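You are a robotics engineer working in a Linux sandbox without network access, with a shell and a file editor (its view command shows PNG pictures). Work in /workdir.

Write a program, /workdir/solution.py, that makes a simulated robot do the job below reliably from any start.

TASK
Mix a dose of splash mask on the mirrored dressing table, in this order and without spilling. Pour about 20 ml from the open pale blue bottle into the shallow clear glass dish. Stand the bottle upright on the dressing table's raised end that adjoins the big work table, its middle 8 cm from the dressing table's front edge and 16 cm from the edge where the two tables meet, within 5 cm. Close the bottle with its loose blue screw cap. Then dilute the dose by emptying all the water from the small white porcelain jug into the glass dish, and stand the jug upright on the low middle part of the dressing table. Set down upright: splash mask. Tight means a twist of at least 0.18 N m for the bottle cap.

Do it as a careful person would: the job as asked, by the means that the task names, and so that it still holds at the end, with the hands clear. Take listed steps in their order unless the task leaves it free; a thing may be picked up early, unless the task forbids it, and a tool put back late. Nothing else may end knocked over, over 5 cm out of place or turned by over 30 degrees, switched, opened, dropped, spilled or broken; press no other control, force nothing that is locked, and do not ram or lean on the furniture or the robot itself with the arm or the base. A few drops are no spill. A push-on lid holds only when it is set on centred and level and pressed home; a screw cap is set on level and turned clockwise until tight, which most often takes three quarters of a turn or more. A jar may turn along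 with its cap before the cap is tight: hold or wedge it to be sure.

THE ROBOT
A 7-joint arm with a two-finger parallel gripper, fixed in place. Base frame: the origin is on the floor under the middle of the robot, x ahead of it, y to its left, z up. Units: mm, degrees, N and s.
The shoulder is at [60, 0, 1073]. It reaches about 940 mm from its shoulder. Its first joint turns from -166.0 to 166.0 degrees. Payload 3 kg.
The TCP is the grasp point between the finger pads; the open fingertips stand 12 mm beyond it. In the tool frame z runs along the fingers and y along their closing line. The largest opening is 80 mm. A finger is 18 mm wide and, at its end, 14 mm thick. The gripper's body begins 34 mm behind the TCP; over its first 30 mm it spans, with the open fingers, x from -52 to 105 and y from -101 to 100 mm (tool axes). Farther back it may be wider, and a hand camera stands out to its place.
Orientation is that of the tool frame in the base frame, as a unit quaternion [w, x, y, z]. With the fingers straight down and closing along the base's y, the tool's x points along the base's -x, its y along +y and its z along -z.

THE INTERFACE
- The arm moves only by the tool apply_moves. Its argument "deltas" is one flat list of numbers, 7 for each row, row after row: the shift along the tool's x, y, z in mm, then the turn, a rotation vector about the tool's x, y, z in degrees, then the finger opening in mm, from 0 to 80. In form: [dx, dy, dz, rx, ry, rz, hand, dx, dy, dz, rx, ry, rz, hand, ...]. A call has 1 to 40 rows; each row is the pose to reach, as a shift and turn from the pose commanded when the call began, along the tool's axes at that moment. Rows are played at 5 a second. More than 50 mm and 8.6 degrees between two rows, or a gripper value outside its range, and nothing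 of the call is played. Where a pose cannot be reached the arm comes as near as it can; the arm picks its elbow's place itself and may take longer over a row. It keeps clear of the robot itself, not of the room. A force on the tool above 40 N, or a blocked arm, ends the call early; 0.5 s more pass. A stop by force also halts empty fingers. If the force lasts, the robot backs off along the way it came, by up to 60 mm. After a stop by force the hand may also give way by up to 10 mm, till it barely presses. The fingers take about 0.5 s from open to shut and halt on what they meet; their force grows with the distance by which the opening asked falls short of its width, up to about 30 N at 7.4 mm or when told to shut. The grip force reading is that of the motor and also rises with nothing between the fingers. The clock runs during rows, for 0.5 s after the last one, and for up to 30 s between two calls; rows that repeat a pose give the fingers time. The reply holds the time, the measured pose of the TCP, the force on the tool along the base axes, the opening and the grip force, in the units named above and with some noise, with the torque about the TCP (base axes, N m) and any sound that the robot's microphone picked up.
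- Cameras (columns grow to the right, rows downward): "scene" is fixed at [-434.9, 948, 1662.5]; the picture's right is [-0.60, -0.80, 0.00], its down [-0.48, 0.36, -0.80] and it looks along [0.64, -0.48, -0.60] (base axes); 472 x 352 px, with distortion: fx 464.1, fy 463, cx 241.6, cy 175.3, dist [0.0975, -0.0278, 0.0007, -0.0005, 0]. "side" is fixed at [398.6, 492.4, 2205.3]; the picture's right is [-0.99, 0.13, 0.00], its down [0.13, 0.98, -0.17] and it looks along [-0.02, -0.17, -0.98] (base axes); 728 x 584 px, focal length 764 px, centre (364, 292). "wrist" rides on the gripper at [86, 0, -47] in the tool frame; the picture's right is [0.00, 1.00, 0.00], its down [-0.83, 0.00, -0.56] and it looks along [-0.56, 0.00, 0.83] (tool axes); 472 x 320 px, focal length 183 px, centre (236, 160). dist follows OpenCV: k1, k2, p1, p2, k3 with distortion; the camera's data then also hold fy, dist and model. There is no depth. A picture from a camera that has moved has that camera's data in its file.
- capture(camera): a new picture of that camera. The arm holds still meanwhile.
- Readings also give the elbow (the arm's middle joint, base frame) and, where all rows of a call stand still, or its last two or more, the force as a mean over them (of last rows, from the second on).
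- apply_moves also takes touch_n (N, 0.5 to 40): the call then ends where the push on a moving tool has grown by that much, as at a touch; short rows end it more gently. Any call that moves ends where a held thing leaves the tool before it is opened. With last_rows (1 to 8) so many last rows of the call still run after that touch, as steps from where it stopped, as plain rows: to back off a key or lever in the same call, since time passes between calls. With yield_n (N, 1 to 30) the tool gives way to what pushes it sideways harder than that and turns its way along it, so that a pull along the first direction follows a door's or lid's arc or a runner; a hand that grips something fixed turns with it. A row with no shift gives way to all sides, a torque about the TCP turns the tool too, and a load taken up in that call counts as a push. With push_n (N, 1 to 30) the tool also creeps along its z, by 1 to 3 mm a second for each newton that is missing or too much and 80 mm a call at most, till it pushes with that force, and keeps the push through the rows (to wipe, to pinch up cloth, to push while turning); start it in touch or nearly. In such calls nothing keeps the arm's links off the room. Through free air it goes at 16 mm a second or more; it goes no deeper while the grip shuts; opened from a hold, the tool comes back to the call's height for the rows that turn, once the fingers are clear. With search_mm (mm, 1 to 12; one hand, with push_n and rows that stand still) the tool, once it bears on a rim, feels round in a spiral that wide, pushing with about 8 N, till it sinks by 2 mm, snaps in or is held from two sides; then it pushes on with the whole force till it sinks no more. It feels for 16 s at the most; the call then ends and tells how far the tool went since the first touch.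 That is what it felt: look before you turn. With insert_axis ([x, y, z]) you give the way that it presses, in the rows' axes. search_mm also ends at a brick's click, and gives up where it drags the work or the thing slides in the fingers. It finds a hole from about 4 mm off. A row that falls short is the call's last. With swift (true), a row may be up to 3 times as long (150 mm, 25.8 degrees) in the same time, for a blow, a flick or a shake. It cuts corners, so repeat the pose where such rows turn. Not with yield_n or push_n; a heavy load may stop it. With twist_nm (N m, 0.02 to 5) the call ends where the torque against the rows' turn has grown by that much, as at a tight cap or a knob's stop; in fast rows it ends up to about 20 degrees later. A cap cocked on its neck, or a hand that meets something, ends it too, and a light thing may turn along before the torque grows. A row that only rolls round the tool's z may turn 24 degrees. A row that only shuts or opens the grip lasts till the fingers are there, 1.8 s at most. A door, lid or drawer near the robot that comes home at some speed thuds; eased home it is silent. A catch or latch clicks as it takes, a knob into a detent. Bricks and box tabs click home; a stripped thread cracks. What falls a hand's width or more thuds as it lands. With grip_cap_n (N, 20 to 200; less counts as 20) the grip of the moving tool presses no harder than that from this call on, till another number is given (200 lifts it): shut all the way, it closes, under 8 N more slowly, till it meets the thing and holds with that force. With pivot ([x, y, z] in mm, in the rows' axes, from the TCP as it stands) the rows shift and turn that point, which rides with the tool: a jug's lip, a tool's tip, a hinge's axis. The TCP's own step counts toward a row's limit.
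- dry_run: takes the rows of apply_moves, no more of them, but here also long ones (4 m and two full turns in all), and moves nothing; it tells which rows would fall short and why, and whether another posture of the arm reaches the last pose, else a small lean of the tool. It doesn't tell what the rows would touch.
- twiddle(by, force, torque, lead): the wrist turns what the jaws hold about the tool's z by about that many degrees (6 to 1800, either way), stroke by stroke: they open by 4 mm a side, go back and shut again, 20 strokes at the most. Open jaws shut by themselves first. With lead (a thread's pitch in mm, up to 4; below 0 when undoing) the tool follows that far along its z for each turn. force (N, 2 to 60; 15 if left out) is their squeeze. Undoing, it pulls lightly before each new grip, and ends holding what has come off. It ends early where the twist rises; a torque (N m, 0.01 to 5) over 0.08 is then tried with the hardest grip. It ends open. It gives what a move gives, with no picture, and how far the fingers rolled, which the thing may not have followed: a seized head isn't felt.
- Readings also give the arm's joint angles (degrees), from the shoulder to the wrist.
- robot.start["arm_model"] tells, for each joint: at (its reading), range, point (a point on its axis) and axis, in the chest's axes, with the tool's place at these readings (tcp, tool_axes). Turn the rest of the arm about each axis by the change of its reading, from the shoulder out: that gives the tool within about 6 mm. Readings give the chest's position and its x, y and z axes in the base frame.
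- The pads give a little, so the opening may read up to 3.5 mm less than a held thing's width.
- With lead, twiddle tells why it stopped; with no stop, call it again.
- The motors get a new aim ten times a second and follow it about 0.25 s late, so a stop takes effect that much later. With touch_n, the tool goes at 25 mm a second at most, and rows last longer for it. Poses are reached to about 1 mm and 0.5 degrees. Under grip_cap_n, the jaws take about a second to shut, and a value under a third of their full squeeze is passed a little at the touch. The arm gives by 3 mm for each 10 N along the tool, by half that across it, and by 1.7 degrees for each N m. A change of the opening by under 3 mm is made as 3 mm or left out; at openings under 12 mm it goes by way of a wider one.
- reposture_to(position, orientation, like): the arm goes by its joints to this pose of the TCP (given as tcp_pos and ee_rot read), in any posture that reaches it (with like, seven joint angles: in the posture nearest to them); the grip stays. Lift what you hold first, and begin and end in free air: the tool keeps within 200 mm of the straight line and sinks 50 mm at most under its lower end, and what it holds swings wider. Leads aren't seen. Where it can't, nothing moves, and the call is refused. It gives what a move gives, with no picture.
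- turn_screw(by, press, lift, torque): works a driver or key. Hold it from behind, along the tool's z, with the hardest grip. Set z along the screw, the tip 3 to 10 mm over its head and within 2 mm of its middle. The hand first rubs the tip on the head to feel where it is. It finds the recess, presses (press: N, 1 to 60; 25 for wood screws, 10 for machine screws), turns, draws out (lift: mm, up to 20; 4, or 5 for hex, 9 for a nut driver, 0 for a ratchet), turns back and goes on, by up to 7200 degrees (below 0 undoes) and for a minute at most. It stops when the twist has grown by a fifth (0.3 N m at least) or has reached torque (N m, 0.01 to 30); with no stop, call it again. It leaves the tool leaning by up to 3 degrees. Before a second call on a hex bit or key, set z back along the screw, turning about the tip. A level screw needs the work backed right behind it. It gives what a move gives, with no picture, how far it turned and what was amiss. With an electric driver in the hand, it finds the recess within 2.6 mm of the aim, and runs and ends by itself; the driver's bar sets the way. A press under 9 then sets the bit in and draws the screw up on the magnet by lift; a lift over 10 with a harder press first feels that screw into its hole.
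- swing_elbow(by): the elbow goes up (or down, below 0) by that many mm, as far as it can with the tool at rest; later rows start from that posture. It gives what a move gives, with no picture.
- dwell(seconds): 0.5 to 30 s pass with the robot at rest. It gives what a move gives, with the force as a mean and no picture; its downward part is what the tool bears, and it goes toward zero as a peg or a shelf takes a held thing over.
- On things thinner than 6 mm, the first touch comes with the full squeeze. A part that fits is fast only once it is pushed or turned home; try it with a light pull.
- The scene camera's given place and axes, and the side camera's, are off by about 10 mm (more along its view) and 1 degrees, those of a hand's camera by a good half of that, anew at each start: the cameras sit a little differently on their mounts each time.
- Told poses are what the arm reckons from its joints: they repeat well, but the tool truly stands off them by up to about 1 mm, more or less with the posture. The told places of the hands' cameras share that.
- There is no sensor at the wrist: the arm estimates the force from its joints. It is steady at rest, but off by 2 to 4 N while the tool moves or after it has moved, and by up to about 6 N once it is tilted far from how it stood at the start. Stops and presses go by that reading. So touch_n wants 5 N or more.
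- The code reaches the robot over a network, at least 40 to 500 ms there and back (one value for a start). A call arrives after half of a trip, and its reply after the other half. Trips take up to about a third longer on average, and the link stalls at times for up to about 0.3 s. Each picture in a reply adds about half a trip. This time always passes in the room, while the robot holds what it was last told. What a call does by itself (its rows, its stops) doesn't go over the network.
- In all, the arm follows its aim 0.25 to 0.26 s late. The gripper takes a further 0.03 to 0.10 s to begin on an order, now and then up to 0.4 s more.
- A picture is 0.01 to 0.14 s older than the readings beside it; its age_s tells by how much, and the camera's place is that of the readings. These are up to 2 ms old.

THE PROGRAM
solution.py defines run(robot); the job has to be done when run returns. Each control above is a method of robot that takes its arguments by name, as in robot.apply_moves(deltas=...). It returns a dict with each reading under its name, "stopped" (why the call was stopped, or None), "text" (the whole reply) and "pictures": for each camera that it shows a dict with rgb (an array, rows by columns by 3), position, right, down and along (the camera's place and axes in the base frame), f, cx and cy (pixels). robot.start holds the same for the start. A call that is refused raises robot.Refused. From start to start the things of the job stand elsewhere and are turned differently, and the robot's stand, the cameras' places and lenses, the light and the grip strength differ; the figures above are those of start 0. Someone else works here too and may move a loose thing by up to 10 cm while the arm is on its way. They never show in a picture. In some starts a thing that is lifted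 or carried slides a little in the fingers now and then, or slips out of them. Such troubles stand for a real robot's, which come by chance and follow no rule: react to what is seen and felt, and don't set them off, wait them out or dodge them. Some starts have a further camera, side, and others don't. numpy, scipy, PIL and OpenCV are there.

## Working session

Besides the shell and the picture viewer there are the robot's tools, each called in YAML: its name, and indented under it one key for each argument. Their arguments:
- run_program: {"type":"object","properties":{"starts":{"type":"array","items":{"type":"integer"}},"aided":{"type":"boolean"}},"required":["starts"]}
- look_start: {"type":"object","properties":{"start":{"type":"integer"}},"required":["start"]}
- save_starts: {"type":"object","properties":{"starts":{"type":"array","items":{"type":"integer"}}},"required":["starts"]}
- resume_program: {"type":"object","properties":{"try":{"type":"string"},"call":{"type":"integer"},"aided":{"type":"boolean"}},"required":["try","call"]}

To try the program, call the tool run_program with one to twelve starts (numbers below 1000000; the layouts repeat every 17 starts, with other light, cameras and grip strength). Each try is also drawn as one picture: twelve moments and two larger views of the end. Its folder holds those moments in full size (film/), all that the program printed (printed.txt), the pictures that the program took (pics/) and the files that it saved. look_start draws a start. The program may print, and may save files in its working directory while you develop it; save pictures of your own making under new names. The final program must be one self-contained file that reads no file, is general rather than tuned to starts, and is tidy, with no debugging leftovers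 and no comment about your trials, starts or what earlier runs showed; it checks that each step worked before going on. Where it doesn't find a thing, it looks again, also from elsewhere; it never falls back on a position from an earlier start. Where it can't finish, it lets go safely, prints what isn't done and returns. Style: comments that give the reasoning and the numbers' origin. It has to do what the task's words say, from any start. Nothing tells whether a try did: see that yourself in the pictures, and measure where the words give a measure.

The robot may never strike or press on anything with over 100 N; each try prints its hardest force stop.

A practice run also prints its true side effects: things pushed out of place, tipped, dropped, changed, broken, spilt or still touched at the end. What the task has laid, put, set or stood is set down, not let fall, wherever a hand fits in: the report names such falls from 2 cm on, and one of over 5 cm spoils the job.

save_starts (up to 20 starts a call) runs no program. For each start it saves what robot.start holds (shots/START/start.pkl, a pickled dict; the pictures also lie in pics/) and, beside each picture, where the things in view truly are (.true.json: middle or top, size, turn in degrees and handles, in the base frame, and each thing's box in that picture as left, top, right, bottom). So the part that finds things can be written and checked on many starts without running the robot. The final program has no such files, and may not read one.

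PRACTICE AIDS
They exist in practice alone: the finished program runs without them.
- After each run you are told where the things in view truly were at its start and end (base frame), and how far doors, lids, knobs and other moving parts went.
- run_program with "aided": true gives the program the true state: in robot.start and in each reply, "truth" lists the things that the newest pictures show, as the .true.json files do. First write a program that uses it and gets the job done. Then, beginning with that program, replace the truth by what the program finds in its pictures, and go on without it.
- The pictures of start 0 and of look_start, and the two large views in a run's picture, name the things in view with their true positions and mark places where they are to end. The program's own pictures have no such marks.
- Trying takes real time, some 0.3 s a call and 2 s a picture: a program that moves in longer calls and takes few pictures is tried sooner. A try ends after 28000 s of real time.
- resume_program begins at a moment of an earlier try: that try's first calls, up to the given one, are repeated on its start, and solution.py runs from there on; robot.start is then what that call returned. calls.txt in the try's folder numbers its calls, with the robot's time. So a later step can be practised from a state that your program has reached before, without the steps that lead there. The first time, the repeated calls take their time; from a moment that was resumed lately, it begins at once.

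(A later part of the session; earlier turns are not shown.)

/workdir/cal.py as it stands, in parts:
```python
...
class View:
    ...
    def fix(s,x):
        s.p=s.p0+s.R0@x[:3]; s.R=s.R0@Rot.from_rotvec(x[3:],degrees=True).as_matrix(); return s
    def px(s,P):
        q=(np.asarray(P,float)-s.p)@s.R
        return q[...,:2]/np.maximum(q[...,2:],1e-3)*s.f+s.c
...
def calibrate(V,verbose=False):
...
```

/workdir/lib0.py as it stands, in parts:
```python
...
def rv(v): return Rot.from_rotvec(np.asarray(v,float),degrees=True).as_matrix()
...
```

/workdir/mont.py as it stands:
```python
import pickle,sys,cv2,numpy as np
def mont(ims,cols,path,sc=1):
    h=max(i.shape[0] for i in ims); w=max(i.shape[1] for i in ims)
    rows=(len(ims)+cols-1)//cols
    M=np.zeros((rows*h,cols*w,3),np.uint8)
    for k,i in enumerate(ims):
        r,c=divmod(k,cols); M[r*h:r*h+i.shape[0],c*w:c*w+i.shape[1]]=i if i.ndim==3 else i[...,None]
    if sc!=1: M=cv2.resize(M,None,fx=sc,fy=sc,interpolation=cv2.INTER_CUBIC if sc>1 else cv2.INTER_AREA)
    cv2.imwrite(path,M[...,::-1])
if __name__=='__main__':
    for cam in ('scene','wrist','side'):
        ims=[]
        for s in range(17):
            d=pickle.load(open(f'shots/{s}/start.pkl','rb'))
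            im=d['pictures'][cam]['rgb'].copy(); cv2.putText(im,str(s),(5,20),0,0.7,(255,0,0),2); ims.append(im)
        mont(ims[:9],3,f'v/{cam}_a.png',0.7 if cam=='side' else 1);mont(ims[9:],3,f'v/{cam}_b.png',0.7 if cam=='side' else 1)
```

run_program:
  starts: [0,1,2,3,5,6,7,8,9]
  aided: true

```text
start 0: the program ran to its end; ended at 69 s after 52 calls; force stops 0; side effects: none; picture: runs/017_start0/film.png
truly, at the start (base frame, mm): splash mask bottle middle [354.0, 571.0, 867.0], turned 102.0 degrees; crystal dish middle [334.0, 422.0, 770.0], turned 141.0 degrees; dressing table book end top [212.0, 566.0, 800.0], turned -135.0 degrees; small porcelain jug middle [662.0, 83.0, 795.0], turned 124.0 degrees; dressing table top top [594.0, 340.0, 754.0], turned -135.0 degrees; torn mask sachet middle [470.0, 336.0, 758.0], its own corners [[565.0, 340.0, 757.0], [480.0, 431.0, 757.0], [377.0, 334.0, 760.0], [461.0, 242.0, 759.0]], 100% lying open; torn-off sachet strip middle [580.0, 278.0, 754.0], its own corners [[599.0, 326.0, 754.0], [538.0, 239.0, 754.0], [553.0, 221.0, 754.0], [624.0, 323.0, 754.0]], 100% lying open; used backing paper middle [490.0, 351.0, 763.0], its own corners [[416.0, 335.0, 764.0], [425.0, 347.0, 764.0], [518.0, 306.0, 765.0], [509.0, 294.0, 761.0]], 58% lying open; flower stopper middle [583.0, 465.0, 851.0], turned -83.0 degrees; jar lid middle [451.0, 467.0, 774.0], turned -45.0 degrees; floss case lid middle [524.0, 477.0, 783.0], turned to -0.0 degrees (shut 0.0, open 115.0); black jar middle [451.0, 467.0, 766.0], turned -45.0 degrees; perfume bottle middle [584.0, 468.0, 795.0], turned -83.0 degrees; gold beaded ring middle [515.0, 532.0, 837.0], turned -135.0 degrees
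truly, at the end (base frame, mm): splash mask bottle middle [354.0, 571.0, 867.0], turned 102.0 degrees; crystal dish middle [334.0, 422.0, 770.0], turned 141.0 degrees; dressing table book end top [212.0, 566.0, 800.0], turned -135.0 degrees; small porcelain jug middle [662.0, 83.0, 795.0], turned 124.0 degrees; dressing table top top [594.0, 340.0, 754.0], turned -135.0 degrees; wooden incense holder middle [748.0, 258.0, 763.0], turned -132.0 degrees; torn-off sachet strip middle [580.0, 278.0, 754.0], its own corners [[599.0, 326.0, 754.0], [538.0, 239.0, 754.0], [553.0, 221.0, 754.0], [624.0, 323.0, 754.0]], 100% lying open; small picture frame middle [958.0, 8.0, 856.0], turned -76.0 degrees; dressing table top right drawer middle [852.0, 8.0, 689.0], slid to 0.0 (shut 0.0, open 273.0); certificate frame middle [987.0, 144.0, 903.0], turned -51.0 degrees; lower mask half middle [700.0, 377.0, 755.0], its own corners [[633.0, 393.0, 755.0], [701.0, 309.0, 755.0], [797.0, 319.0, 755.0], [663.0, 485.0, 755.0]], 100% lying open; used backing paper middle [490.0, 351.0, 763.0], its own corners [[416.0, 335.0, 764.0], [425.0, 347.0, 764.0], [518.0, 306.0, 765.0], [509.0, 294.0, 761.0]], 58% lying open; torn mask sachet middle [470.0, 336.0, 758.0], its own corners [[565.0, 340.0, 757.0], [480.0, 431.0, 757.0], [377.0, 334.0, 760.0], [461.0, 242.0, 759.0]], 100% lying open; dressing table wide drawer middle [563.0, 313.0, 662.0], slid to 0.0 (shut 0.0, open 257.0); flower stopper middle [583.0, 465.0, 851.0], turned -83.0 degrees; perfume bottle middle [584.0, 468.0, 795.0], turned -83.0 degrees
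truly, parts that move: floss case lid turns from 0 (shut) to 115 (open) degrees: -0 at the start, -0 to -0 on the way, -0 at the end; dressing table top right drawer slides from 0 (shut) to 273 (open) mm: 0 at the start, 0 to 0 on the way, 0 at the end; dressing table wide drawer slides from 0 (shut) to 257 (open) mm: 0 at the start, 0 to 0 on the way, 0 at the end; book cover turns from 0 (shut) to 175 (open) degrees: -0 at the start, -0 to -0 on the way, -0 at the end; dressing table top left drawer slides from 0 (shut) to 273 (open) mm: 0 at the start, 0 to 0 on the way, 0 at the end; jewelry box top drawer slides from 0 (shut) to 95 (open) mm: 0 at the start, 0 to 0 on the way, 0 at the end

start 1: the program ran to its end; ended at 67 s after 52 calls; force stops 0; side effects: none; picture: runs/017_start1/film.png
truly, at the start (base frame, mm): splash mask bottle middle [379.0, 663.0, 867.0], turned -135.0 degrees; crystal dish middle [367.0, 544.0, 770.0], turned -62.0 degrees; dressing table book end top [247.0, 672.0, 800.0], turned -135.0 degrees; small porcelain jug middle [650.0, 233.0, 795.0], turned -114.0 degrees; dressing table top top [629.0, 446.0, 754.0], turned -135.0 degrees
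truly, at the end (base frame, mm): splash mask bottle middle [379.0, 663.0, 867.0], turned -135.0 degrees; crystal dish middle [367.0, 544.0, 770.0], turned -62.0 degrees; dressing table book end top [247.0, 672.0, 800.0], turned -135.0 degrees; small porcelain jug middle [650.0, 233.0, 795.0], turned -114.0 degrees; dressing table top top [629.0, 446.0, 754.0], turned -135.0 degrees; torn-off sachet strip middle [616.0, 384.0, 754.0], its own corners [[634.0, 432.0, 754.0], [573.0, 345.0, 754.0], [588.0, 327.0, 754.0], [660.0, 429.0, 754.0]], 100% lying open; wooden incense holder middle [784.0, 365.0, 763.0], turned -132.0 degrees; used backing paper middle [525.0, 457.0, 763.0], its own corners [[451.0, 441.0, 764.0], [460.0, 453.0, 764.0], [554.0, 412.0, 765.0], [545.0, 400.0, 761.0]], 58% lying open; torn mask sachet middle [506.0, 442.0, 758.0], its own corners [[601.0, 446.0, 757.0], [515.0, 537.0, 757.0], [413.0, 440.0, 760.0], [496.0, 349.0, 759.0]], 100% lying open; lower mask half middle [735.0, 483.0, 755.0], its own corners [[669.0, 499.0, 755.0], [737.0, 415.0, 755.0], [833.0, 425.0, 755.0], [699.0, 591.0, 755.0]], 100% lying open; dressing table wide drawer middle [598.0, 419.0, 662.0], slid to 0.0 (shut 0.0, open 257.0); flower stopper middle [619.0, 571.0, 851.0], turned -83.0 degrees; dressing table top right drawer middle [887.0, 114.0, 689.0], slid to 0.0 (shut 0.0, open 273.0); small picture frame middle [994.0, 114.0, 856.0], turned -76.0 degrees; certificate frame middle [1022.0, 250.0, 903.0], turned -51.0 degrees; perfume bottle middle [620.0, 574.0, 795.0], turned -83.0 degrees
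truly, parts that move: dressing table top right drawer slides from 0 (shut) to 273 (open) mm: 0 at the start, 0 to 0 on the way, 0 at the end; floss case lid turns from 0 (shut) to 115 (open) degrees: -0 at the start, -0 to -0 on the way, -0 at the end; dressing table wide drawer slides from 0 (shut) to 257 (open) mm: 0 at the start, 0 to 0 on the way, 0 at the end; book cover turns from 0 (shut) to 175 (open) degrees: -0 at the start, -0 to -0 on the way, -0 at the end; dressing table top left drawer slides from 0 (shut) to 273 (open) mm: 0 at the start, 0 to 0 on the way, 0 at the end; jewelry box top drawer slides from 0 (shut) to 95 (open) mm: 0 at the start, 0 to 0 on the way, 0 at the end

start 2: the program ran to its end; ended at 55 s after 52 calls; force stops 0; side effects: none; picture: runs/017_start2/film.png
truly, at the start (base frame, mm): splash mask bottle middle [286.0, 683.0, 867.0], turned -105.0 degrees; crystal dish middle [318.0, 530.0, 770.0], turned -135.0 degrees; dressing table book end top [177.0, 672.0, 800.0], turned -135.0 degrees; small porcelain jug middle [623.0, 188.0, 795.0], turned 161.0 degrees; dressing table top top [559.0, 446.0, 754.0], turned -135.0 degrees; bottle cap middle [134.0, 700.0, 815.0], turned -135.0 degrees; jar lid middle [281.0, 731.0, 829.0], turned -45.0 degrees
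truly, at the end (base frame, mm): splash mask bottle middle [286.0, 683.0, 867.0], turned -105.0 degrees; crystal dish middle [318.0, 530.0, 770.0], turned -135.0 degrees; dressing table book end top [177.0, 672.0, 800.0], turned -135.0 degrees; small porcelain jug middle [623.0, 188.0, 795.0], turned 161.0 degrees; dressing table top top [559.0, 446.0, 754.0], turned -135.0 degrees; wooden incense holder middle [713.0, 365.0, 763.0], turned -132.0 degrees; torn-off sachet strip middle [545.0, 384.0, 754.0], its own corners [[564.0, 432.0, 754.0], [502.0, 345.0, 754.0], [517.0, 327.0, 754.0], [589.0, 429.0, 754.0]], 100% lying open; small picture frame middle [923.0, 114.0, 856.0], turned -76.0 degrees; dressing table top right drawer middle [816.0, 114.0, 689.0], slid to 0.0 (shut 0.0, open 273.0); certificate frame middle [952.0, 250.0, 903.0], turned -51.0 degrees; lower mask half middle [664.0, 483.0, 755.0], its own corners [[598.0, 499.0, 755.0], [666.0, 415.0, 755.0], [762.0, 425.0, 755.0], [628.0, 591.0, 755.0]], 100% lying open; used backing paper middle [454.0, 457.0, 763.0], its own corners [[380.0, 441.0, 764.0], [389.0, 453.0, 764.0], [483.0, 412.0, 765.0], [474.0, 400.0, 761.0]], 58% lying open; torn mask sachet middle [435.0, 442.0, 758.0], its own corners [[530.0, 446.0, 757.0], [445.0, 537.0, 757.0], [342.0, 440.0, 760.0], [426.0, 349.0, 759.0]], 100% lying open; dressing table wide drawer middle [527.0, 419.0, 662.0], slid to 0.0 (shut 0.0, open 257.0); flower stopper middle [548.0, 571.0, 851.0], turned -83.0 degrees; perfume bottle middle [549.0, 574.0, 795.0], turned -83.0 degrees
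truly, parts that move: dressing table top right drawer slides from 0 (shut) to 273 (open) mm: 0 at the start, 0 to 0 on the way, 0 at the end; floss case lid turns from 0 (shut) to 115 (open) degrees: -0 at the start, -0 to -0 on the way, -0 at the end; dressing table wide drawer slides from 0 (shut) to 257 (open) mm: 0 at the start, 0 to 0 on the way, 0 at the end; book cover turns from 0 (shut) to 175 (open) degrees: -0 at the start, -0 to -0 on the way, -0 at the end; dressing table top left drawer slides from 0 (shut) to 273 (open) mm: 0 at the start, 0 to 0 on the way, 0 at the end; jewelry box top drawer slides from 0 (shut) to 95 (open) mm: 0 at the start, 0 to 0 on the way, 0 at the end

start 3: the program ran to its end; ended at 65 s after 52 calls; force stops 0; side effects: none; picture: runs/017_start3/film.png
truly, at the start (base frame, mm): splash mask bottle middle [385.0, 591.0, 867.0], turned 107.0 degrees; crystal dish middle [402.0, 466.0, 770.0], turned 38.0 degrees; dressing table book end top [247.0, 601.0, 800.0], turned -135.0 degrees; small porcelain jug middle [728.0, 123.0, 795.0], turned 52.0 degrees; dressing table top top [629.0, 375.0, 754.0], turned -135.0 degrees; bottle cap middle [205.0, 629.0, 815.0], turned -135.0 degrees
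truly, at the end (base frame, mm): splash mask bottle middle [385.0, 591.0, 867.0], turned 107.0 degrees; crystal dish middle [402.0, 466.0, 770.0], turned 38.0 degrees; dressing table book end top [247.0, 601.0, 800.0], turned -135.0 degrees; small porcelain jug middle [728.0, 123.0, 795.0], turned 52.0 degrees; dressing table top top [629.0, 375.0, 754.0], turned -135.0 degrees; wooden incense holder middle [784.0, 294.0, 763.0], turned -132.0 degrees; small picture frame middle [994.0, 43.0, 856.0], turned -76.0 degrees; torn-off sachet strip middle [616.0, 313.0, 754.0], its own corners [[634.0, 361.0, 754.0], [573.0, 274.0, 754.0], [588.0, 256.0, 754.0], [660.0, 358.0, 754.0]], 100% lying open; certificate frame middle [1022.0, 179.0, 903.0], turned -51.0 degrees; dressing table top right drawer middle [887.0, 43.0, 689.0], slid to 0.0 (shut 0.0, open 273.0); lower mask half middle [735.0, 412.0, 755.0], its own corners [[669.0, 428.0, 755.0], [737.0, 344.0, 755.0], [833.0, 354.0, 755.0], [699.0, 520.0, 755.0]], 100% lying open; used backing paper middle [525.0, 386.0, 763.0], its own corners [[451.0, 370.0, 764.0], [460.0, 382.0, 764.0], [554.0, 341.0, 765.0], [545.0, 329.0, 761.0]], 58% lying open; dressing table wide drawer middle [598.0, 348.0, 662.0], slid to 0.0 (shut 0.0, open 257.0); torn mask sachet middle [506.0, 371.0, 758.0], its own corners [[601.0, 375.0, 757.0], [515.0, 466.0, 757.0], [413.0, 369.0, 760.0], [497.0, 278.0, 759.0]], 100% lying open; flower stopper middle [619.0, 500.0, 851.0], turned -83.0 degrees; perfume bottle middle [620.0, 503.0, 795.0], turned -83.0 degrees
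truly, parts that move: dressing table top right drawer slides from 0 (shut) to 273 (open) mm: 0 at the start, 0 to 0 on the way, 0 at the end; floss case lid turns from 0 (shut) to 115 (open) degrees: -0 at the start, -0 to -0 on the way, -0 at the end; dressing table wide drawer slides from 0 (shut) to 257 (open) mm: 0 at the start, 0 to 0 on the way, 0 at the end; book cover turns from 0 (shut) to 175 (open) degrees: -0 at the start, -0 to -0 on the way, -0 at the end; dressing table top left drawer slides from 0 (shut) to 273 (open) mm: 0 at the start, 0 to 0 on the way, 0 at the end; jewelry box top drawer slides from 0 (shut) to 95 (open) mm: 0 at the start, 0 to 0 on the way, 0 at the end

start 5: the program ran to its end; ended at 64 s after 52 calls; force stops 0; side effects: none; picture: runs/017_start5/film.png
truly, at the start (base frame, mm): splash mask bottle middle [348.0, 716.0, 867.0], turned 55.0 degrees; crystal dish middle [353.0, 566.0, 770.0], turned -135.0 degrees; dressing table book end top [212.0, 707.0, 800.0], turned -135.0 degrees; small porcelain jug middle [685.0, 223.0, 795.0], turned 134.0 degrees; dressing table top top [594.0, 481.0, 754.0], turned -135.0 degrees
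truly, at the end (base frame, mm): splash mask bottle middle [348.0, 716.0, 867.0], turned 55.0 degrees; crystal dish middle [353.0, 566.0, 770.0], turned -135.0 degrees; dressing table book end top [212.0, 707.0, 800.0], turned -135.0 degrees; small porcelain jug middle [685.0, 223.0, 795.0], turned 134.0 degrees; dressing table top top [594.0, 481.0, 754.0], turned -135.0 degrees; wooden incense holder middle [748.0, 400.0, 763.0], turned -132.0 degrees; small picture frame middle [958.0, 149.0, 856.0], turned -76.0 degrees; torn-off sachet strip middle [580.0, 419.0, 754.0], its own corners [[599.0, 467.0, 754.0], [538.0, 380.0, 754.0], [553.0, 362.0, 754.0], [624.0, 465.0, 754.0]], 100% lying open; certificate frame middle [987.0, 285.0, 903.0], turned -51.0 degrees; dressing table top right drawer middle [851.0, 150.0, 689.0], slid to 0.0 (shut 0.0, open 273.0); lower mask half middle [700.0, 518.0, 755.0], its own corners [[633.0, 534.0, 755.0], [701.0, 450.0, 755.0], [797.0, 460.0, 755.0], [663.0, 626.0, 755.0]], 100% lying open; used backing paper middle [490.0, 492.0, 763.0], its own corners [[416.0, 476.0, 764.0], [424.0, 488.0, 764.0], [518.0, 447.0, 765.0], [509.0, 435.0, 761.0]], 58% lying open; dressing table wide drawer middle [563.0, 455.0, 662.0], slid to 0.0 (shut 0.0, open 257.0); torn mask sachet middle [470.0, 477.0, 758.0], its own corners [[565.0, 481.0, 757.0], [480.0, 572.0, 757.0], [377.0, 475.0, 760.0], [461.0, 384.0, 759.0]], 100% lying open; flower stopper middle [583.0, 606.0, 851.0], turned -83.0 degrees; perfume bottle middle [584.0, 609.0, 795.0], turned -83.0 degrees
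truly, parts that move: dressing table top right drawer slides from 0 (shut) to 273 (open) mm: 0 at the start, 0 to 0 on the way, 0 at the end; floss case lid turns from 0 (shut) to 115 (open) degrees: -0 at the start, -0 to -0 on the way, -0 at the end; dressing table wide drawer slides from 0 (shut) to 257 (open) mm: 0 at the start, 0 to 0 on the way, 0 at the end; book cover turns from 0 (shut) to 175 (open) degrees: -0 at the start, -0 to -0 on the way, -0 at the end; dressing table top left drawer slides from 0 (shut) to 273 (open) mm: 0 at the start, 0 to 0 on the way, 0 at the end; jewelry box top drawer slides from 0 (shut) to 95 (open) mm: 0 at the start, 0 to 0 on the way, 0 at the end

start 6: the program ran to its end; ended at 63 s after 52 calls; force stops 0; side effects: none; picture: runs/017_start6/film.png
truly, at the start (base frame, mm): splash mask bottle middle [247.0, 720.0, 867.0], turned -138.0 degrees; crystal dish middle [354.0, 495.0, 770.0], turned -135.0 degrees; dressing table book end top [212.0, 636.0, 800.0], turned -135.0 degrees; small porcelain jug middle [605.0, 237.0, 795.0], turned -135.0 degrees; dressing table top top [594.0, 410.0, 754.0], turned -135.0 degrees
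truly, at the end (base frame, mm): splash mask bottle middle [247.0, 720.0, 867.0], turned -138.0 degrees; crystal dish middle [354.0, 495.0, 770.0], turned -135.0 degrees; dressing table book end top [212.0, 636.0, 800.0], turned -135.0 degrees; small porcelain jug middle [605.0, 237.0, 795.0], turned -135.0 degrees; dressing table top top [594.0, 410.0, 754.0], turned -135.0 degrees; torn-off sachet strip middle [580.0, 348.0, 754.0], its own corners [[599.0, 396.0, 754.0], [538.0, 309.0, 754.0], [553.0, 291.0, 754.0], [624.0, 394.0, 754.0]], 100% lying open; wooden incense holder middle [748.0, 329.0, 763.0], turned -132.0 degrees; used backing paper middle [490.0, 421.0, 763.0], its own corners [[416.0, 406.0, 764.0], [425.0, 417.0, 764.0], [519.0, 376.0, 765.0], [509.0, 364.0, 761.0]], 58% lying open; torn mask sachet middle [470.0, 407.0, 758.0], its own corners [[565.0, 410.0, 757.0], [480.0, 501.0, 757.0], [377.0, 404.0, 760.0], [461.0, 313.0, 759.0]], 100% lying open; lower mask half middle [700.0, 448.0, 755.0], its own corners [[633.0, 463.0, 755.0], [701.0, 379.0, 755.0], [797.0, 390.0, 755.0], [663.0, 555.0, 755.0]], 100% lying open; dressing table wide drawer middle [563.0, 384.0, 662.0], slid to 0.0 (shut 0.0, open 257.0); flower stopper middle [583.0, 535.0, 851.0], turned -83.0 degrees; perfume bottle middle [585.0, 538.0, 795.0], turned -83.0 degrees; floss case lid middle [524.0, 548.0, 783.0], turned to -0.0 degrees (shut 0.0, open 115.0); dental floss case middle [524.0, 548.0, 767.0], turned -67.0 degrees; jar lid middle [451.0, 537.0, 774.0], turned -45.0 degrees
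truly, parts that move: dressing table top right drawer slides from 0 (shut) to 273 (open) mm: 0 at the start, 0 to 0 on the way, 0 at the end; floss case lid turns from 0 (shut) to 115 (open) degrees: -0 at the start, -0 to -0 on the way, -0 at the end; dressing table wide drawer slides from 0 (shut) to 257 (open) mm: 0 at the start, 0 to 0 on the way, 0 at the end; book cover turns from 0 (shut) to 175 (open) degrees: -0 at the start, -0 to -0 on the way, -0 at the end; dressing table top left drawer slides from 0 (shut) to 273 (open) mm: 0 at the start, 0 to 0 on the way, 0 at the end; jewelry box top drawer slides from 0 (shut) to 95 (open) mm: 0 at the start, 0 to 0 on the way, 0 at the end

start 7: the program ran to its end; ended at 65 s after 52 calls; force stops 0; side effects: none; picture: runs/017_start7/film.png
truly, at the start (base frame, mm): splash mask bottle middle [217.0, 749.0, 867.0], turned 121.0 degrees; crystal dish middle [300.0, 545.0, 770.0], turned 123.0 degrees; dressing table book end top [177.0, 672.0, 800.0], turned -135.0 degrees; small porcelain jug middle [580.0, 245.0, 795.0], turned -41.0 degrees; dressing table top top [559.0, 446.0, 754.0], turned -135.0 degrees; bottle cap middle [134.0, 700.0, 815.0], turned -135.0 degrees; jar lid middle [281.0, 731.0, 829.0], turned -45.0 degrees; small glass jar middle [281.0, 731.0, 816.0], turned -45.0 degrees; jar lid middle [88.0, 852.0, 839.0], turned -45.0 degrees; bamboo stirrer middle [-14.0, 778.0, 803.0], turned 48.0 degrees; clay mask jar middle [88.0, 852.0, 821.0], turned -45.0 degrees; book cover middle [352.0, 832.0, 886.0], turned to -0.0 degrees (shut 0.0, open 175.0); black hardback book middle [351.0, 832.0, 878.0], turned -135.0 degrees; jar lid middle [416.0, 573.0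, 774.0], turned -45.0 degrees; gold bead bracelet middle [450.0, 694.0, 839.0], turned -95.0 degrees; black jar middle [416.0, 573.0, 766.0], turned -45.0 degrees
truly, at the end (base frame, mm): splash mask bottle middle [217.0, 749.0, 867.0], turned 121.0 degrees; crystal dish middle [300.0, 545.0, 770.0], turned 123.0 degrees; dressing table book end top [177.0, 672.0, 800.0], turned -135.0 degrees; small porcelain jug middle [580.0, 245.0, 795.0], turned -41.0 degrees; dressing table top top [559.0, 446.0, 754.0], turned -135.0 degrees; torn-off sachet strip middle [545.0, 384.0, 754.0], its own corners [[564.0, 432.0, 754.0], [502.0, 345.0, 754.0], [517.0, 327.0, 754.0], [589.0, 429.0, 754.0]], 100% lying open; wooden incense holder middle [713.0, 365.0, 763.0], turned -132.0 degrees; used backing paper middle [454.0, 457.0, 763.0], its own corners [[380.0, 441.0, 764.0], [389.0, 453.0, 764.0], [483.0, 412.0, 765.0], [474.0, 400.0, 761.0]], 58% lying open; torn mask sachet middle [435.0, 442.0, 758.0], its own corners [[530.0, 446.0, 757.0], [445.0, 537.0, 757.0], [342.0, 440.0, 760.0], [426.0, 349.0, 759.0]], 100% lying open; lower mask half middle [664.0, 483.0, 755.0], its own corners [[598.0, 499.0, 755.0], [666.0, 415.0, 755.0], [762.0, 425.0, 755.0], [628.0, 591.0, 755.0]], 100% lying open; dressing table wide drawer middle [527.0, 419.0, 662.0], slid to 0.0 (shut 0.0, open 257.0); flower stopper middle [548.0, 571.0, 851.0], turned -83.0 degrees; perfume bottle middle [549.0, 574.0, 795.0], turned -83.0 degrees; certificate frame middle [952.0, 250.0, 903.0], turned -51.0 degrees; dressing table top right drawer middle [816.0, 114.0, 689.0], slid to 0.0 (shut 0.0, open 273.0); small picture frame middle [923.0, 114.0, 856.0], turned -76.0 degrees
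truly, parts that move: book cover turns from 0 (shut) to 175 (open) degrees: -0 at the start, -0 to -0 on the way, -0 at the end; dressing table top right drawer slides from 0 (shut) to 273 (open) mm: 0 at the start, 0 to 0 on the way, 0 at the end; floss case lid turns from 0 (shut) to 115 (open) degrees: -0 at the start, -0 to -0 on the way, -0 at the end; dressing table wide drawer slides from 0 (shut) to 257 (open) mm: 0 at the start, 0 to 0 on the way, 0 at the end; dressing table top left drawer slides from 0 (shut) to 273 (open) mm: 0 at the start, 0 to 0 on the way, 0 at the end; jewelry box top drawer slides from 0 (shut) to 95 (open) mm: 0 at the start, 0 to 0 on the way, 0 at the end

start 8: the program ran to its end; ended at 49 s after 52 calls; force stops 0; side effects: none; picture: runs/017_start8/film.png
truly, at the start (base frame, mm): splash mask bottle middle [685.0, 230.0, 867.0], turned -150.0 degrees; crystal dish middle [605.0, 72.0, 770.0], turned -92.0 degrees; dressing table book end top [600.0, 300.0, 800.0], turned -180.0 degrees; small porcelain jug middle [685.0, -393.0, 795.0], turned 39.0 degrees; dressing table top top [710.0, -130.0, 754.0], turned -180.0 degrees; torn mask sachet middle [620.0, -45.0, 758.0], its own corners [[690.0, -110.0, 757.0], [694.0, 15.0, 757.0], [553.0, 19.0, 760.0], [547.0, -105.0, 759.0]], 100% lying open; used backing paper middle [644.0, -49.0, 763.0], its own corners [[581.0, -7.0, 764.0], [595.0, -5.0, 764.0], [633.0, -101.0, 765.0], [618.0, -103.0, 761.0]], 58% lying open; jar lid middle [699.0, 61.0, 774.0], turned -90.0 degrees
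truly, at the end (base frame, mm): splash mask bottle middle [685.0, 230.0, 867.0], turned -150.0 degrees; crystal dish middle [605.0, 72.0, 770.0], turned -92.0 degrees; dressing table book end top [600.0, 300.0, 800.0], turned -180.0 degrees; small porcelain jug middle [685.0, -393.0, 795.0], turned 39.0 degrees; dressing table top top [710.0, -130.0, 754.0], turned -180.0 degrees; wooden incense holder middle [762.0, -296.0, 763.0], turned -177.0 degrees; certificate frame middle [849.0, -546.0, 903.0], turned -96.0 degrees; small picture frame middle [733.0, -623.0, 856.0], turned -121.0 degrees; dressing table top right drawer middle [658.0, -546.0, 689.0], slid to 0.0 (shut 0.0, open 273.0); torn-off sachet strip middle [657.0, -164.0, 754.0], its own corners [[704.0, -143.0, 754.0], [599.0, -161.0, 754.0], [597.0, -185.0, 754.0], [720.0, -163.0, 754.0]], 100% lying open; lower mask half middle [811.0, -178.0, 755.0], its own corners [[775.0, -120.0, 755.0], [764.0, -228.0, 755.0], [839.0, -288.0, 755.0], [862.0, -77.0, 755.0]], 100% lying open; dressing table wide drawer middle [669.0, -127.0, 662.0], slid to 0.0 (shut 0.0, open 257.0); flower stopper middle [791.0, -34.0, 851.0], turned -128.0 degrees; used backing paper middle [644.0, -49.0, 763.0], its own corners [[581.0, -7.0, 764.0], [595.0, -5.0, 764.0], [633.0, -101.0, 765.0], [618.0, -103.0, 761.0]], 58% lying open; torn mask sachet middle [620.0, -45.0, 758.0], its own corners [[690.0, -110.0, 757.0], [694.0, 15.0, 757.0], [553.0, 19.0, 760.0], [547.0, -105.0, 759.0]], 100% lying open; perfume bottle middle [794.0, -33.0, 795.0], turned -128.0 degrees
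truly, parts that move: dressing table top right drawer slides from 0 (shut) to 273 (open) mm: 0 at the start, 0 to 0 on the way, 0 at the end; floss case lid turns from 0 (shut) to 115 (open) degrees: -0 at the start, -0 to -0 on the way, -0 at the end; dressing table wide drawer slides from 0 (shut) to 257 (open) mm: 0 at the start, 0 to 0 on the way, 0 at the end; book cover turns from 0 (shut) to 175 (open) degrees: -0 at the start, -0 to -0 on the way, -0 at the end; dressing table top left drawer slides from 0 (shut) to 273 (open) mm: 0 at the start, 0 to 0 on the way, 0 at the end; jewelry box top drawer slides from 0 (shut) to 95 (open) mm: 0 at the start, 0 to 0 on the way, 0 at the end

start 9: the program ran to its end; ended at 67 s after 52 calls; force stops 0; side effects: none; picture: runs/017_start9/film.png
truly, at the start (base frame, mm): splash mask bottle middle [235.0, 727.0, 867.0], turned -136.0 degrees; crystal dish middle [354.0, 495.0, 770.0], turned -135.0 degrees; dressing table book end top [212.0, 636.0, 800.0], turned -135.0 degrees; small porcelain jug middle [609.0, 215.0, 795.0], turned 128.0 degrees; dressing table top top [594.0, 410.0, 754.0], turned -135.0 degrees; bottle cap middle [170.0, 665.0, 815.0], turned -135.0 degrees; bamboo stirrer middle [22.0, 743.0, 803.0], turned 48.0 degrees; mask brush middle [-25.0, 774.0, 804.0], turned 41.0 degrees; jar lid middle [124.0, 817.0, 839.0], turned -45.0 degrees
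truly, at the end (base frame, mm): splash mask bottle middle [235.0, 727.0, 867.0], turned -136.0 degrees; crystal dish middle [354.0, 495.0, 770.0], turned -135.0 degrees; dressing table book end top [212.0, 636.0, 800.0], turned -135.0 degrees; small porcelain jug middle [609.0, 215.0, 795.0], turned 128.0 degrees; dressing table top top [594.0, 410.0, 754.0], turned -135.0 degrees; torn-off sachet strip middle [580.0, 348.0, 754.0], its own corners [[599.0, 396.0, 754.0], [538.0, 309.0, 754.0], [553.0, 291.0, 754.0], [624.0, 394.0, 754.0]], 100% lying open; wooden incense holder middle [748.0, 329.0, 763.0], turned -132.0 degrees; used backing paper middle [490.0, 421.0, 763.0], its own corners [[416.0, 406.0, 764.0], [425.0, 417.0, 764.0], [519.0, 376.0, 765.0], [509.0, 364.0, 761.0]], 58% lying open; torn mask sachet middle [470.0, 407.0, 758.0], its own corners [[565.0, 410.0, 757.0], [480.0, 501.0, 757.0], [377.0, 404.0, 760.0], [461.0, 313.0, 759.0]], 100% lying open; lower mask half middle [700.0, 448.0, 755.0], its own corners [[633.0, 463.0, 755.0], [701.0, 379.0, 755.0], [797.0, 390.0, 755.0], [663.0, 555.0, 755.0]], 100% lying open; dressing table wide drawer middle [563.0, 384.0, 662.0], slid to 0.0 (shut 0.0, open 257.0); flower stopper middle [583.0, 535.0, 851.0], turned -83.0 degrees; perfume bottle middle [585.0, 538.0, 795.0], turned -83.0 degrees; certificate frame middle [987.0, 214.0, 903.0], turned -51.0 degrees; dressing table top right drawer middle [852.0, 79.0, 689.0], slid to 0.0 (shut 0.0, open 273.0); small picture frame middle [958.0, 78.0, 856.0], turned -76.0 degrees
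truly, parts that move: dressing table top right drawer slides from 0 (shut) to 273 (open) mm: 0 at the start, 0 to 0 on the way, 0 at the end; floss case lid turns from 0 (shut) to 115 (open) degrees: -0 at the start, -0 to -0 on the way, -0 at the end; dressing table wide drawer slides from 0 (shut) to 257 (open) mm: 0 at the start, 0 to 0 on the way, 0 at the end; book cover turns from 0 (shut) to 175 (open) degrees: -0 at the start, -0 to -0 on the way, -0 at the end; dressing table top left drawer slides from 0 (shut) to 273 (open) mm: 0 at the start, 0 to 0 on the way, 0 at the end; jewelry box top drawer slides from 0 (shut) to 95 (open) mm: 0 at the start, 0 to 0 on the way, 0 at the end
```

```bash
cd /workdir; ls runs
```

```text
003_start4
004_start4
005_start4
006_start4
007_start4
008_start4
009_start4
010_start4
011_start4
012_start4
013_start4
014_start4
015_start4
016_start4
017_start0
017_start1
017_start2
017_start3
017_start5
017_start6
017_start7
017_start8
017_start9
```

```bash
cd /workdir && cat runs/017_*/printed.txt; python -c "
import pickle
from mont import mont
import cv2
out,T,st=pickle.load(open('runs/017_start1/data.pkl','rb'))
ims=[p['rgb'].copy() for t,p,_ in out]
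mont(ims[:10],3,'v/a.png'); mont(ims[10:],3,'v/b.png')
"
```

```text
(no output)
```

View /workdir/v/a.png

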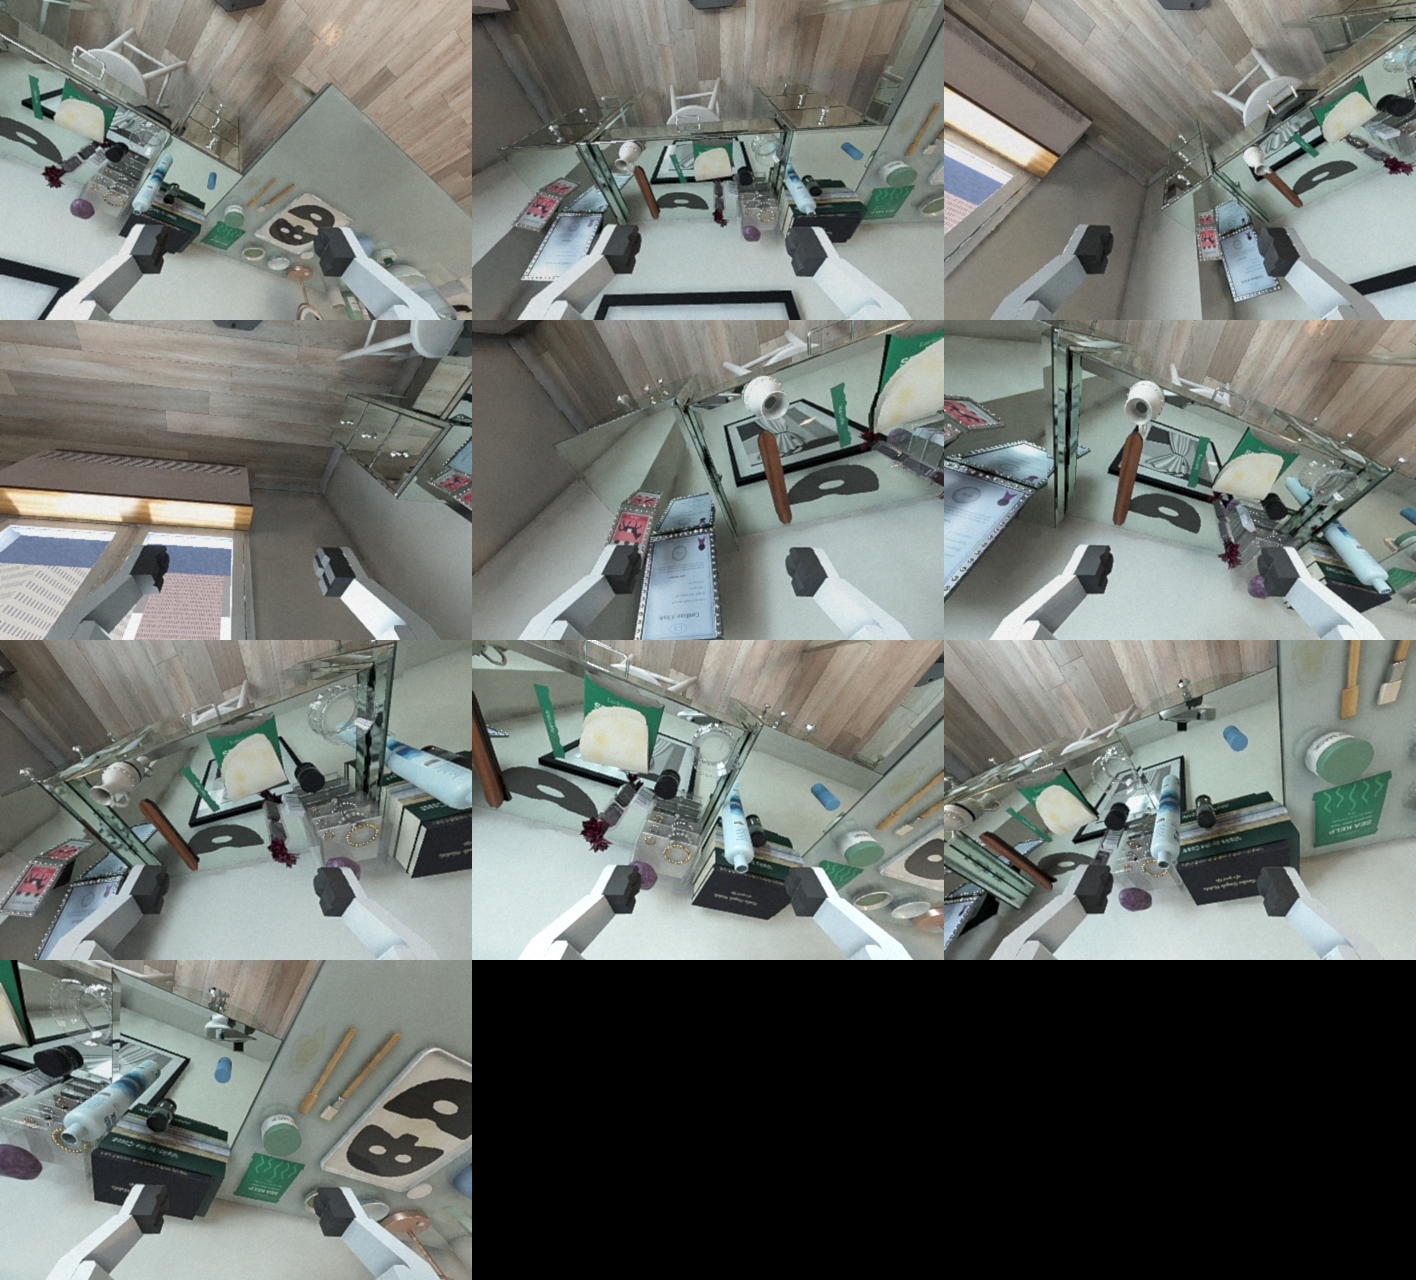

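View /workdir/v/b.png

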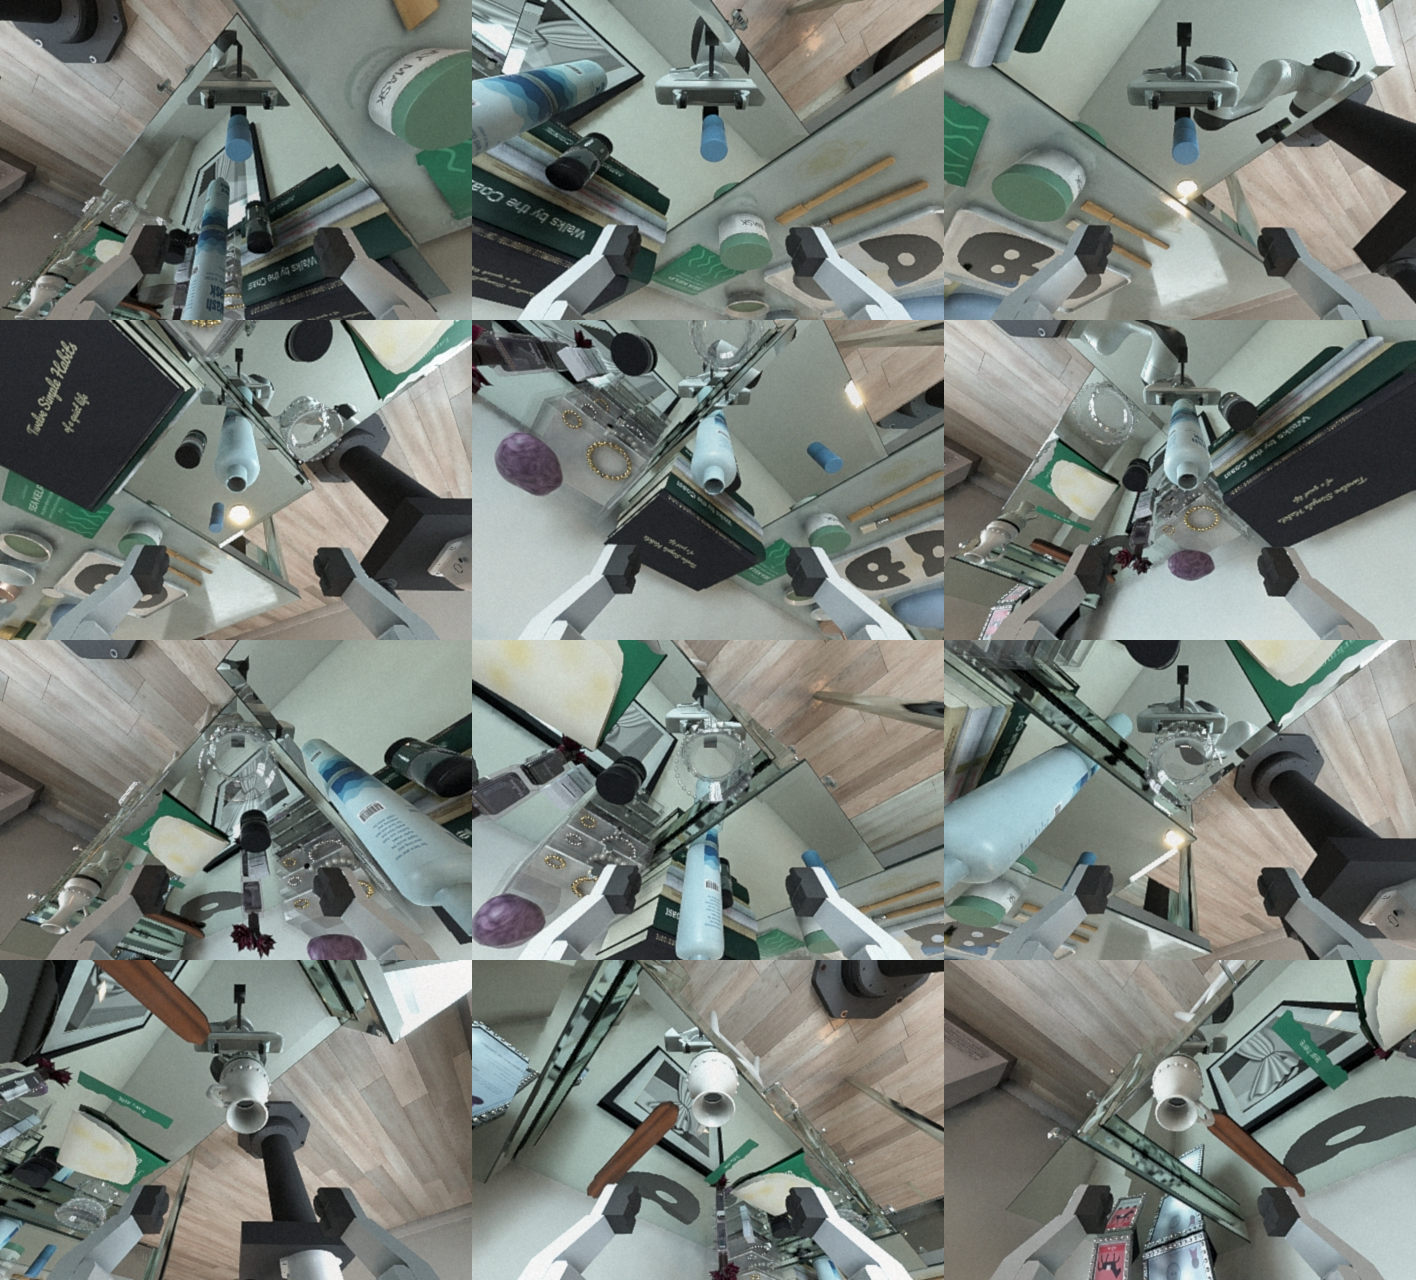

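```bash
cd /workdir && cat > data.py <<'EOF'
import pickle,glob,numpy as np
from lib0 import rv
def load(pat='runs/*/data.pkl'):
    for f in sorted(glob.glob(pat)):
        out,T,st=pickle.load(open(f,'rb'))
        yield f.split('/')[1],out,T
def frame(T):
    top=T['dressing table top']; o=np.array(top['top']); o[2]=0
    return o,rv([0,0,top['yaw']])
EOF
cat > p1.py <<'EOF'
from cal import *
from data import *
from mont import mont
ims=[]
for name,out,T in load():
    V=[View(p) for t,p,_ in out]
    x=calibrate(V[:10],True); x2=calibrate(V,True); print()
    o,R=frame(T)
    Y,X=np.meshgrid(np.arange(-900,700,3.4),np.arange(-250,650,3.4))
    P=o+np.dstack([X,Y,np.full(X.shape,800.)])@R.T
    s=0;n=0
    for v in V[:4]:
        u=v.px(P).astype(np.float32); im=cv2.GaussianBlur(v.rgb.astype(np.float32),(0,0),1)
        g=(im[...,1]-im[...,0])/(im[...,1]+im[...,0]+20)
        m=np.ones(g.shape,np.float32); m[215:]=0
        w=cv2.remap(m,u[...,0],u[...,1],1); s=s+w*cv2.remap(g,u[...,0],u[...,1],1); n=n+w
    ims.append(np.clip(128+1500*s/(n+1e-3),0,255).astype(np.uint8))
mont(ims,3,'v/a.png')
EOF
python p1.py
```

```text
22 449 med 0.255 x [ 2.11 -8.41 -1.23 -0.45 -0.8  -0.01] sd [0.51 2.5  3.45 0.05 0.05 0.04]
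52 860 med 0.301 x [ 1.93 -7.34 -1.61 -0.39 -0.79 -0.02] sd [0.21 2.58 3.77 0.03 0.03 0.03]

28 597 med 0.261 x [-3.69 -1.26 -0.62  0.26  0.08 -0.75] sd [0.42 1.9  2.68 0.04 0.04 0.03]
81 1474 med 0.311 x [-3.61 -0.82 -1.97  0.28  0.05 -0.76] sd [0.14 2.13 3.15 0.02 0.02 0.02]

24 441 med 0.24 x [  6.83 -10.4   -0.74  -0.11  -0.35   0.1 ] sd [0.51 2.36 3.15 0.05 0.04 0.04]
59 934 med 0.324 x [  6.25 -10.43  -0.46  -0.1   -0.33   0.13] sd [0.21 2.09 3.04 0.03 0.03 0.03]

27 770 med 0.197 x [-0.29  6.35  1.16  0.03 -0.24  0.25] sd [0.24 2.37 3.37 0.03 0.03 0.02]
81 1686 med 0.267 x [ 0.1   1.91  6.26  0.03 -0.25  0.23] sd [0.12 3.91 5.79 0.02 0.02 0.02]

28 552 med 0.273 x [-2.12  7.04  1.59  0.13 -0.78  0.28] sd [0.1  2.72 3.77 0.05 0.03 0.03]
76 1274 med 0.365 x [-0.41  6.97  2.09  0.11 -0.9   0.25] sd [0.13 2.98 4.35 0.03 0.02 0.02]

29 808 med 0.252 x [-2.7  -3.26 -0.61 -0.41 -0.08  0.6 ] sd [0.34 2.13 3.   0.04 0.03 0.02]
88 1839 med 0.332 x [-3.08 -2.67  0.01 -0.32 -0.11  0.62] sd [0.15 1.92 2.79 0.02 0.02 0.02]

30 747 med 0.22 x [-2.   -1.29 -1.7   0.29 -0.35  0.06] sd [0.32 2.14 3.11 0.03 0.03 0.02]
93 1901 med 0.29 x [-1.79 -0.97 -1.04  0.33 -0.37  0.06] sd [0.12 1.83 2.7  0.02 0.02 0.02]

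27 510 med 0.279 x [ 0.51 -0.89 -0.02 -0.26  0.14 -0.2 ] sd [0.48 1.79 2.56 0.05 0.04 0.03]
60 934 med 0.367 x [ 0.22 -1.51 -0.47 -0.37  0.11 -0.16] sd [0.19 1.81 2.66 0.03 0.03 0.02]

26 594 med 0.228 x [ 0.51 -1.37 -0.94  0.06  0.15 -0.06] sd [0.41 1.95 2.79 0.04 0.03 0.03]
84 1483 med 0.278 x [-0.67 -0.86 -0.96  0.09  0.21 -0.03] sd [0.13 1.82 2.67 0.02 0.02 0.02]
```

View /workdir/v/a.png

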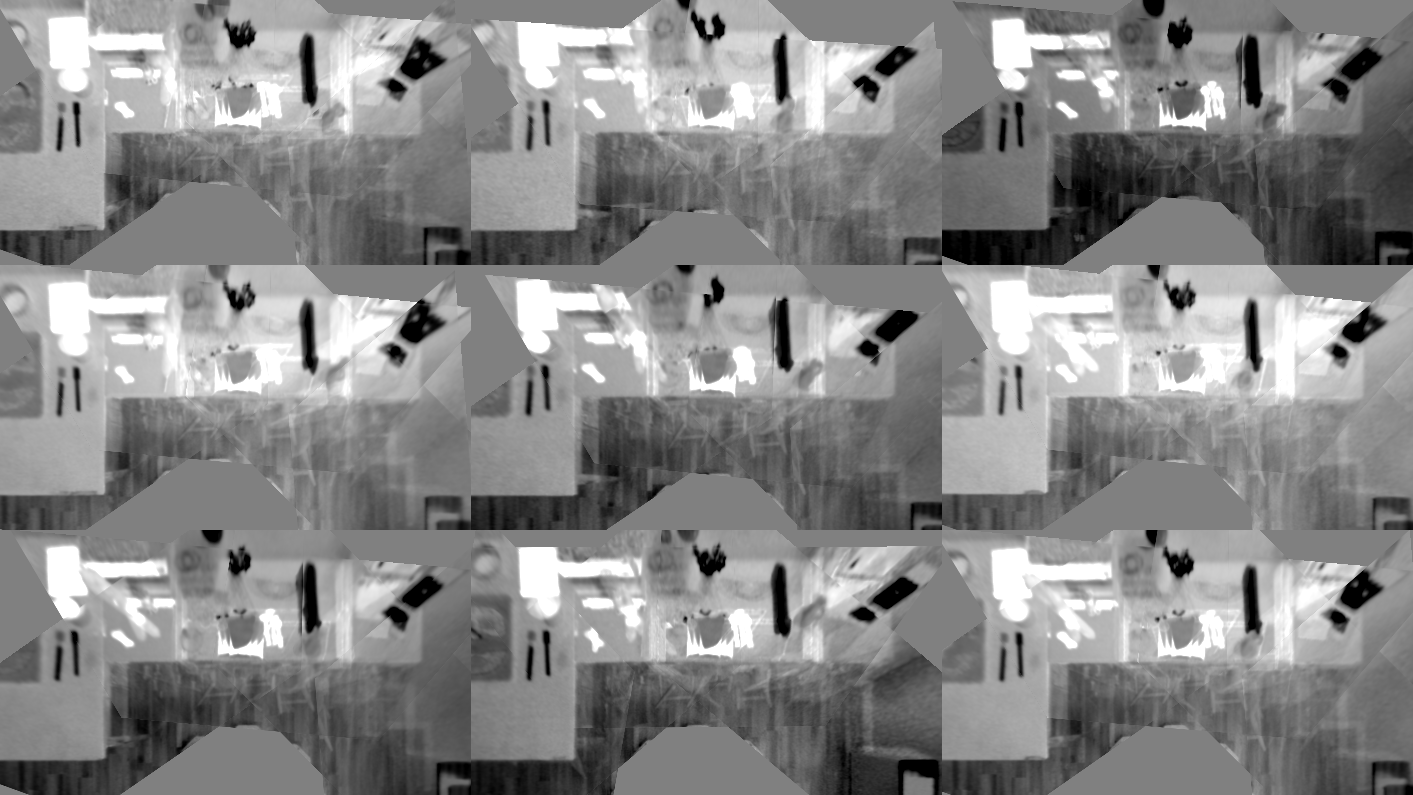

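```bash
cd /workdir && cat > p2.py <<'EOF'
from cal import *
from data import *
from mont import mont
ims=[]
for name,out,T in list(load())[0:9:3]:
    V=[View(p) for t,p,_ in out]
    x=calibrate(V)
    # remove the unobservable part with the truth: shift along tool z so that it is near zero
    for v in V: v.fix(x)
    c=T['crystal dish']['centre']
    Y,X=np.meshgrid(np.arange(-70,70,.6),np.arange(-70,70,.6))
    P=np.dstack([X+c[0],Y+c[1],np.full(X.shape,783.)])
    for k in (6,7,8,16,17,18):
        v=V[k];u=v.px(P).astype(np.float32); ims.append(cv2.remap(v.rgb,u[...,0],u[...,1],cv2.INTER_CUBIC))
mont(ims,6,'v/a.png')
EOF
python p2.py
```

```text
(no output)
```

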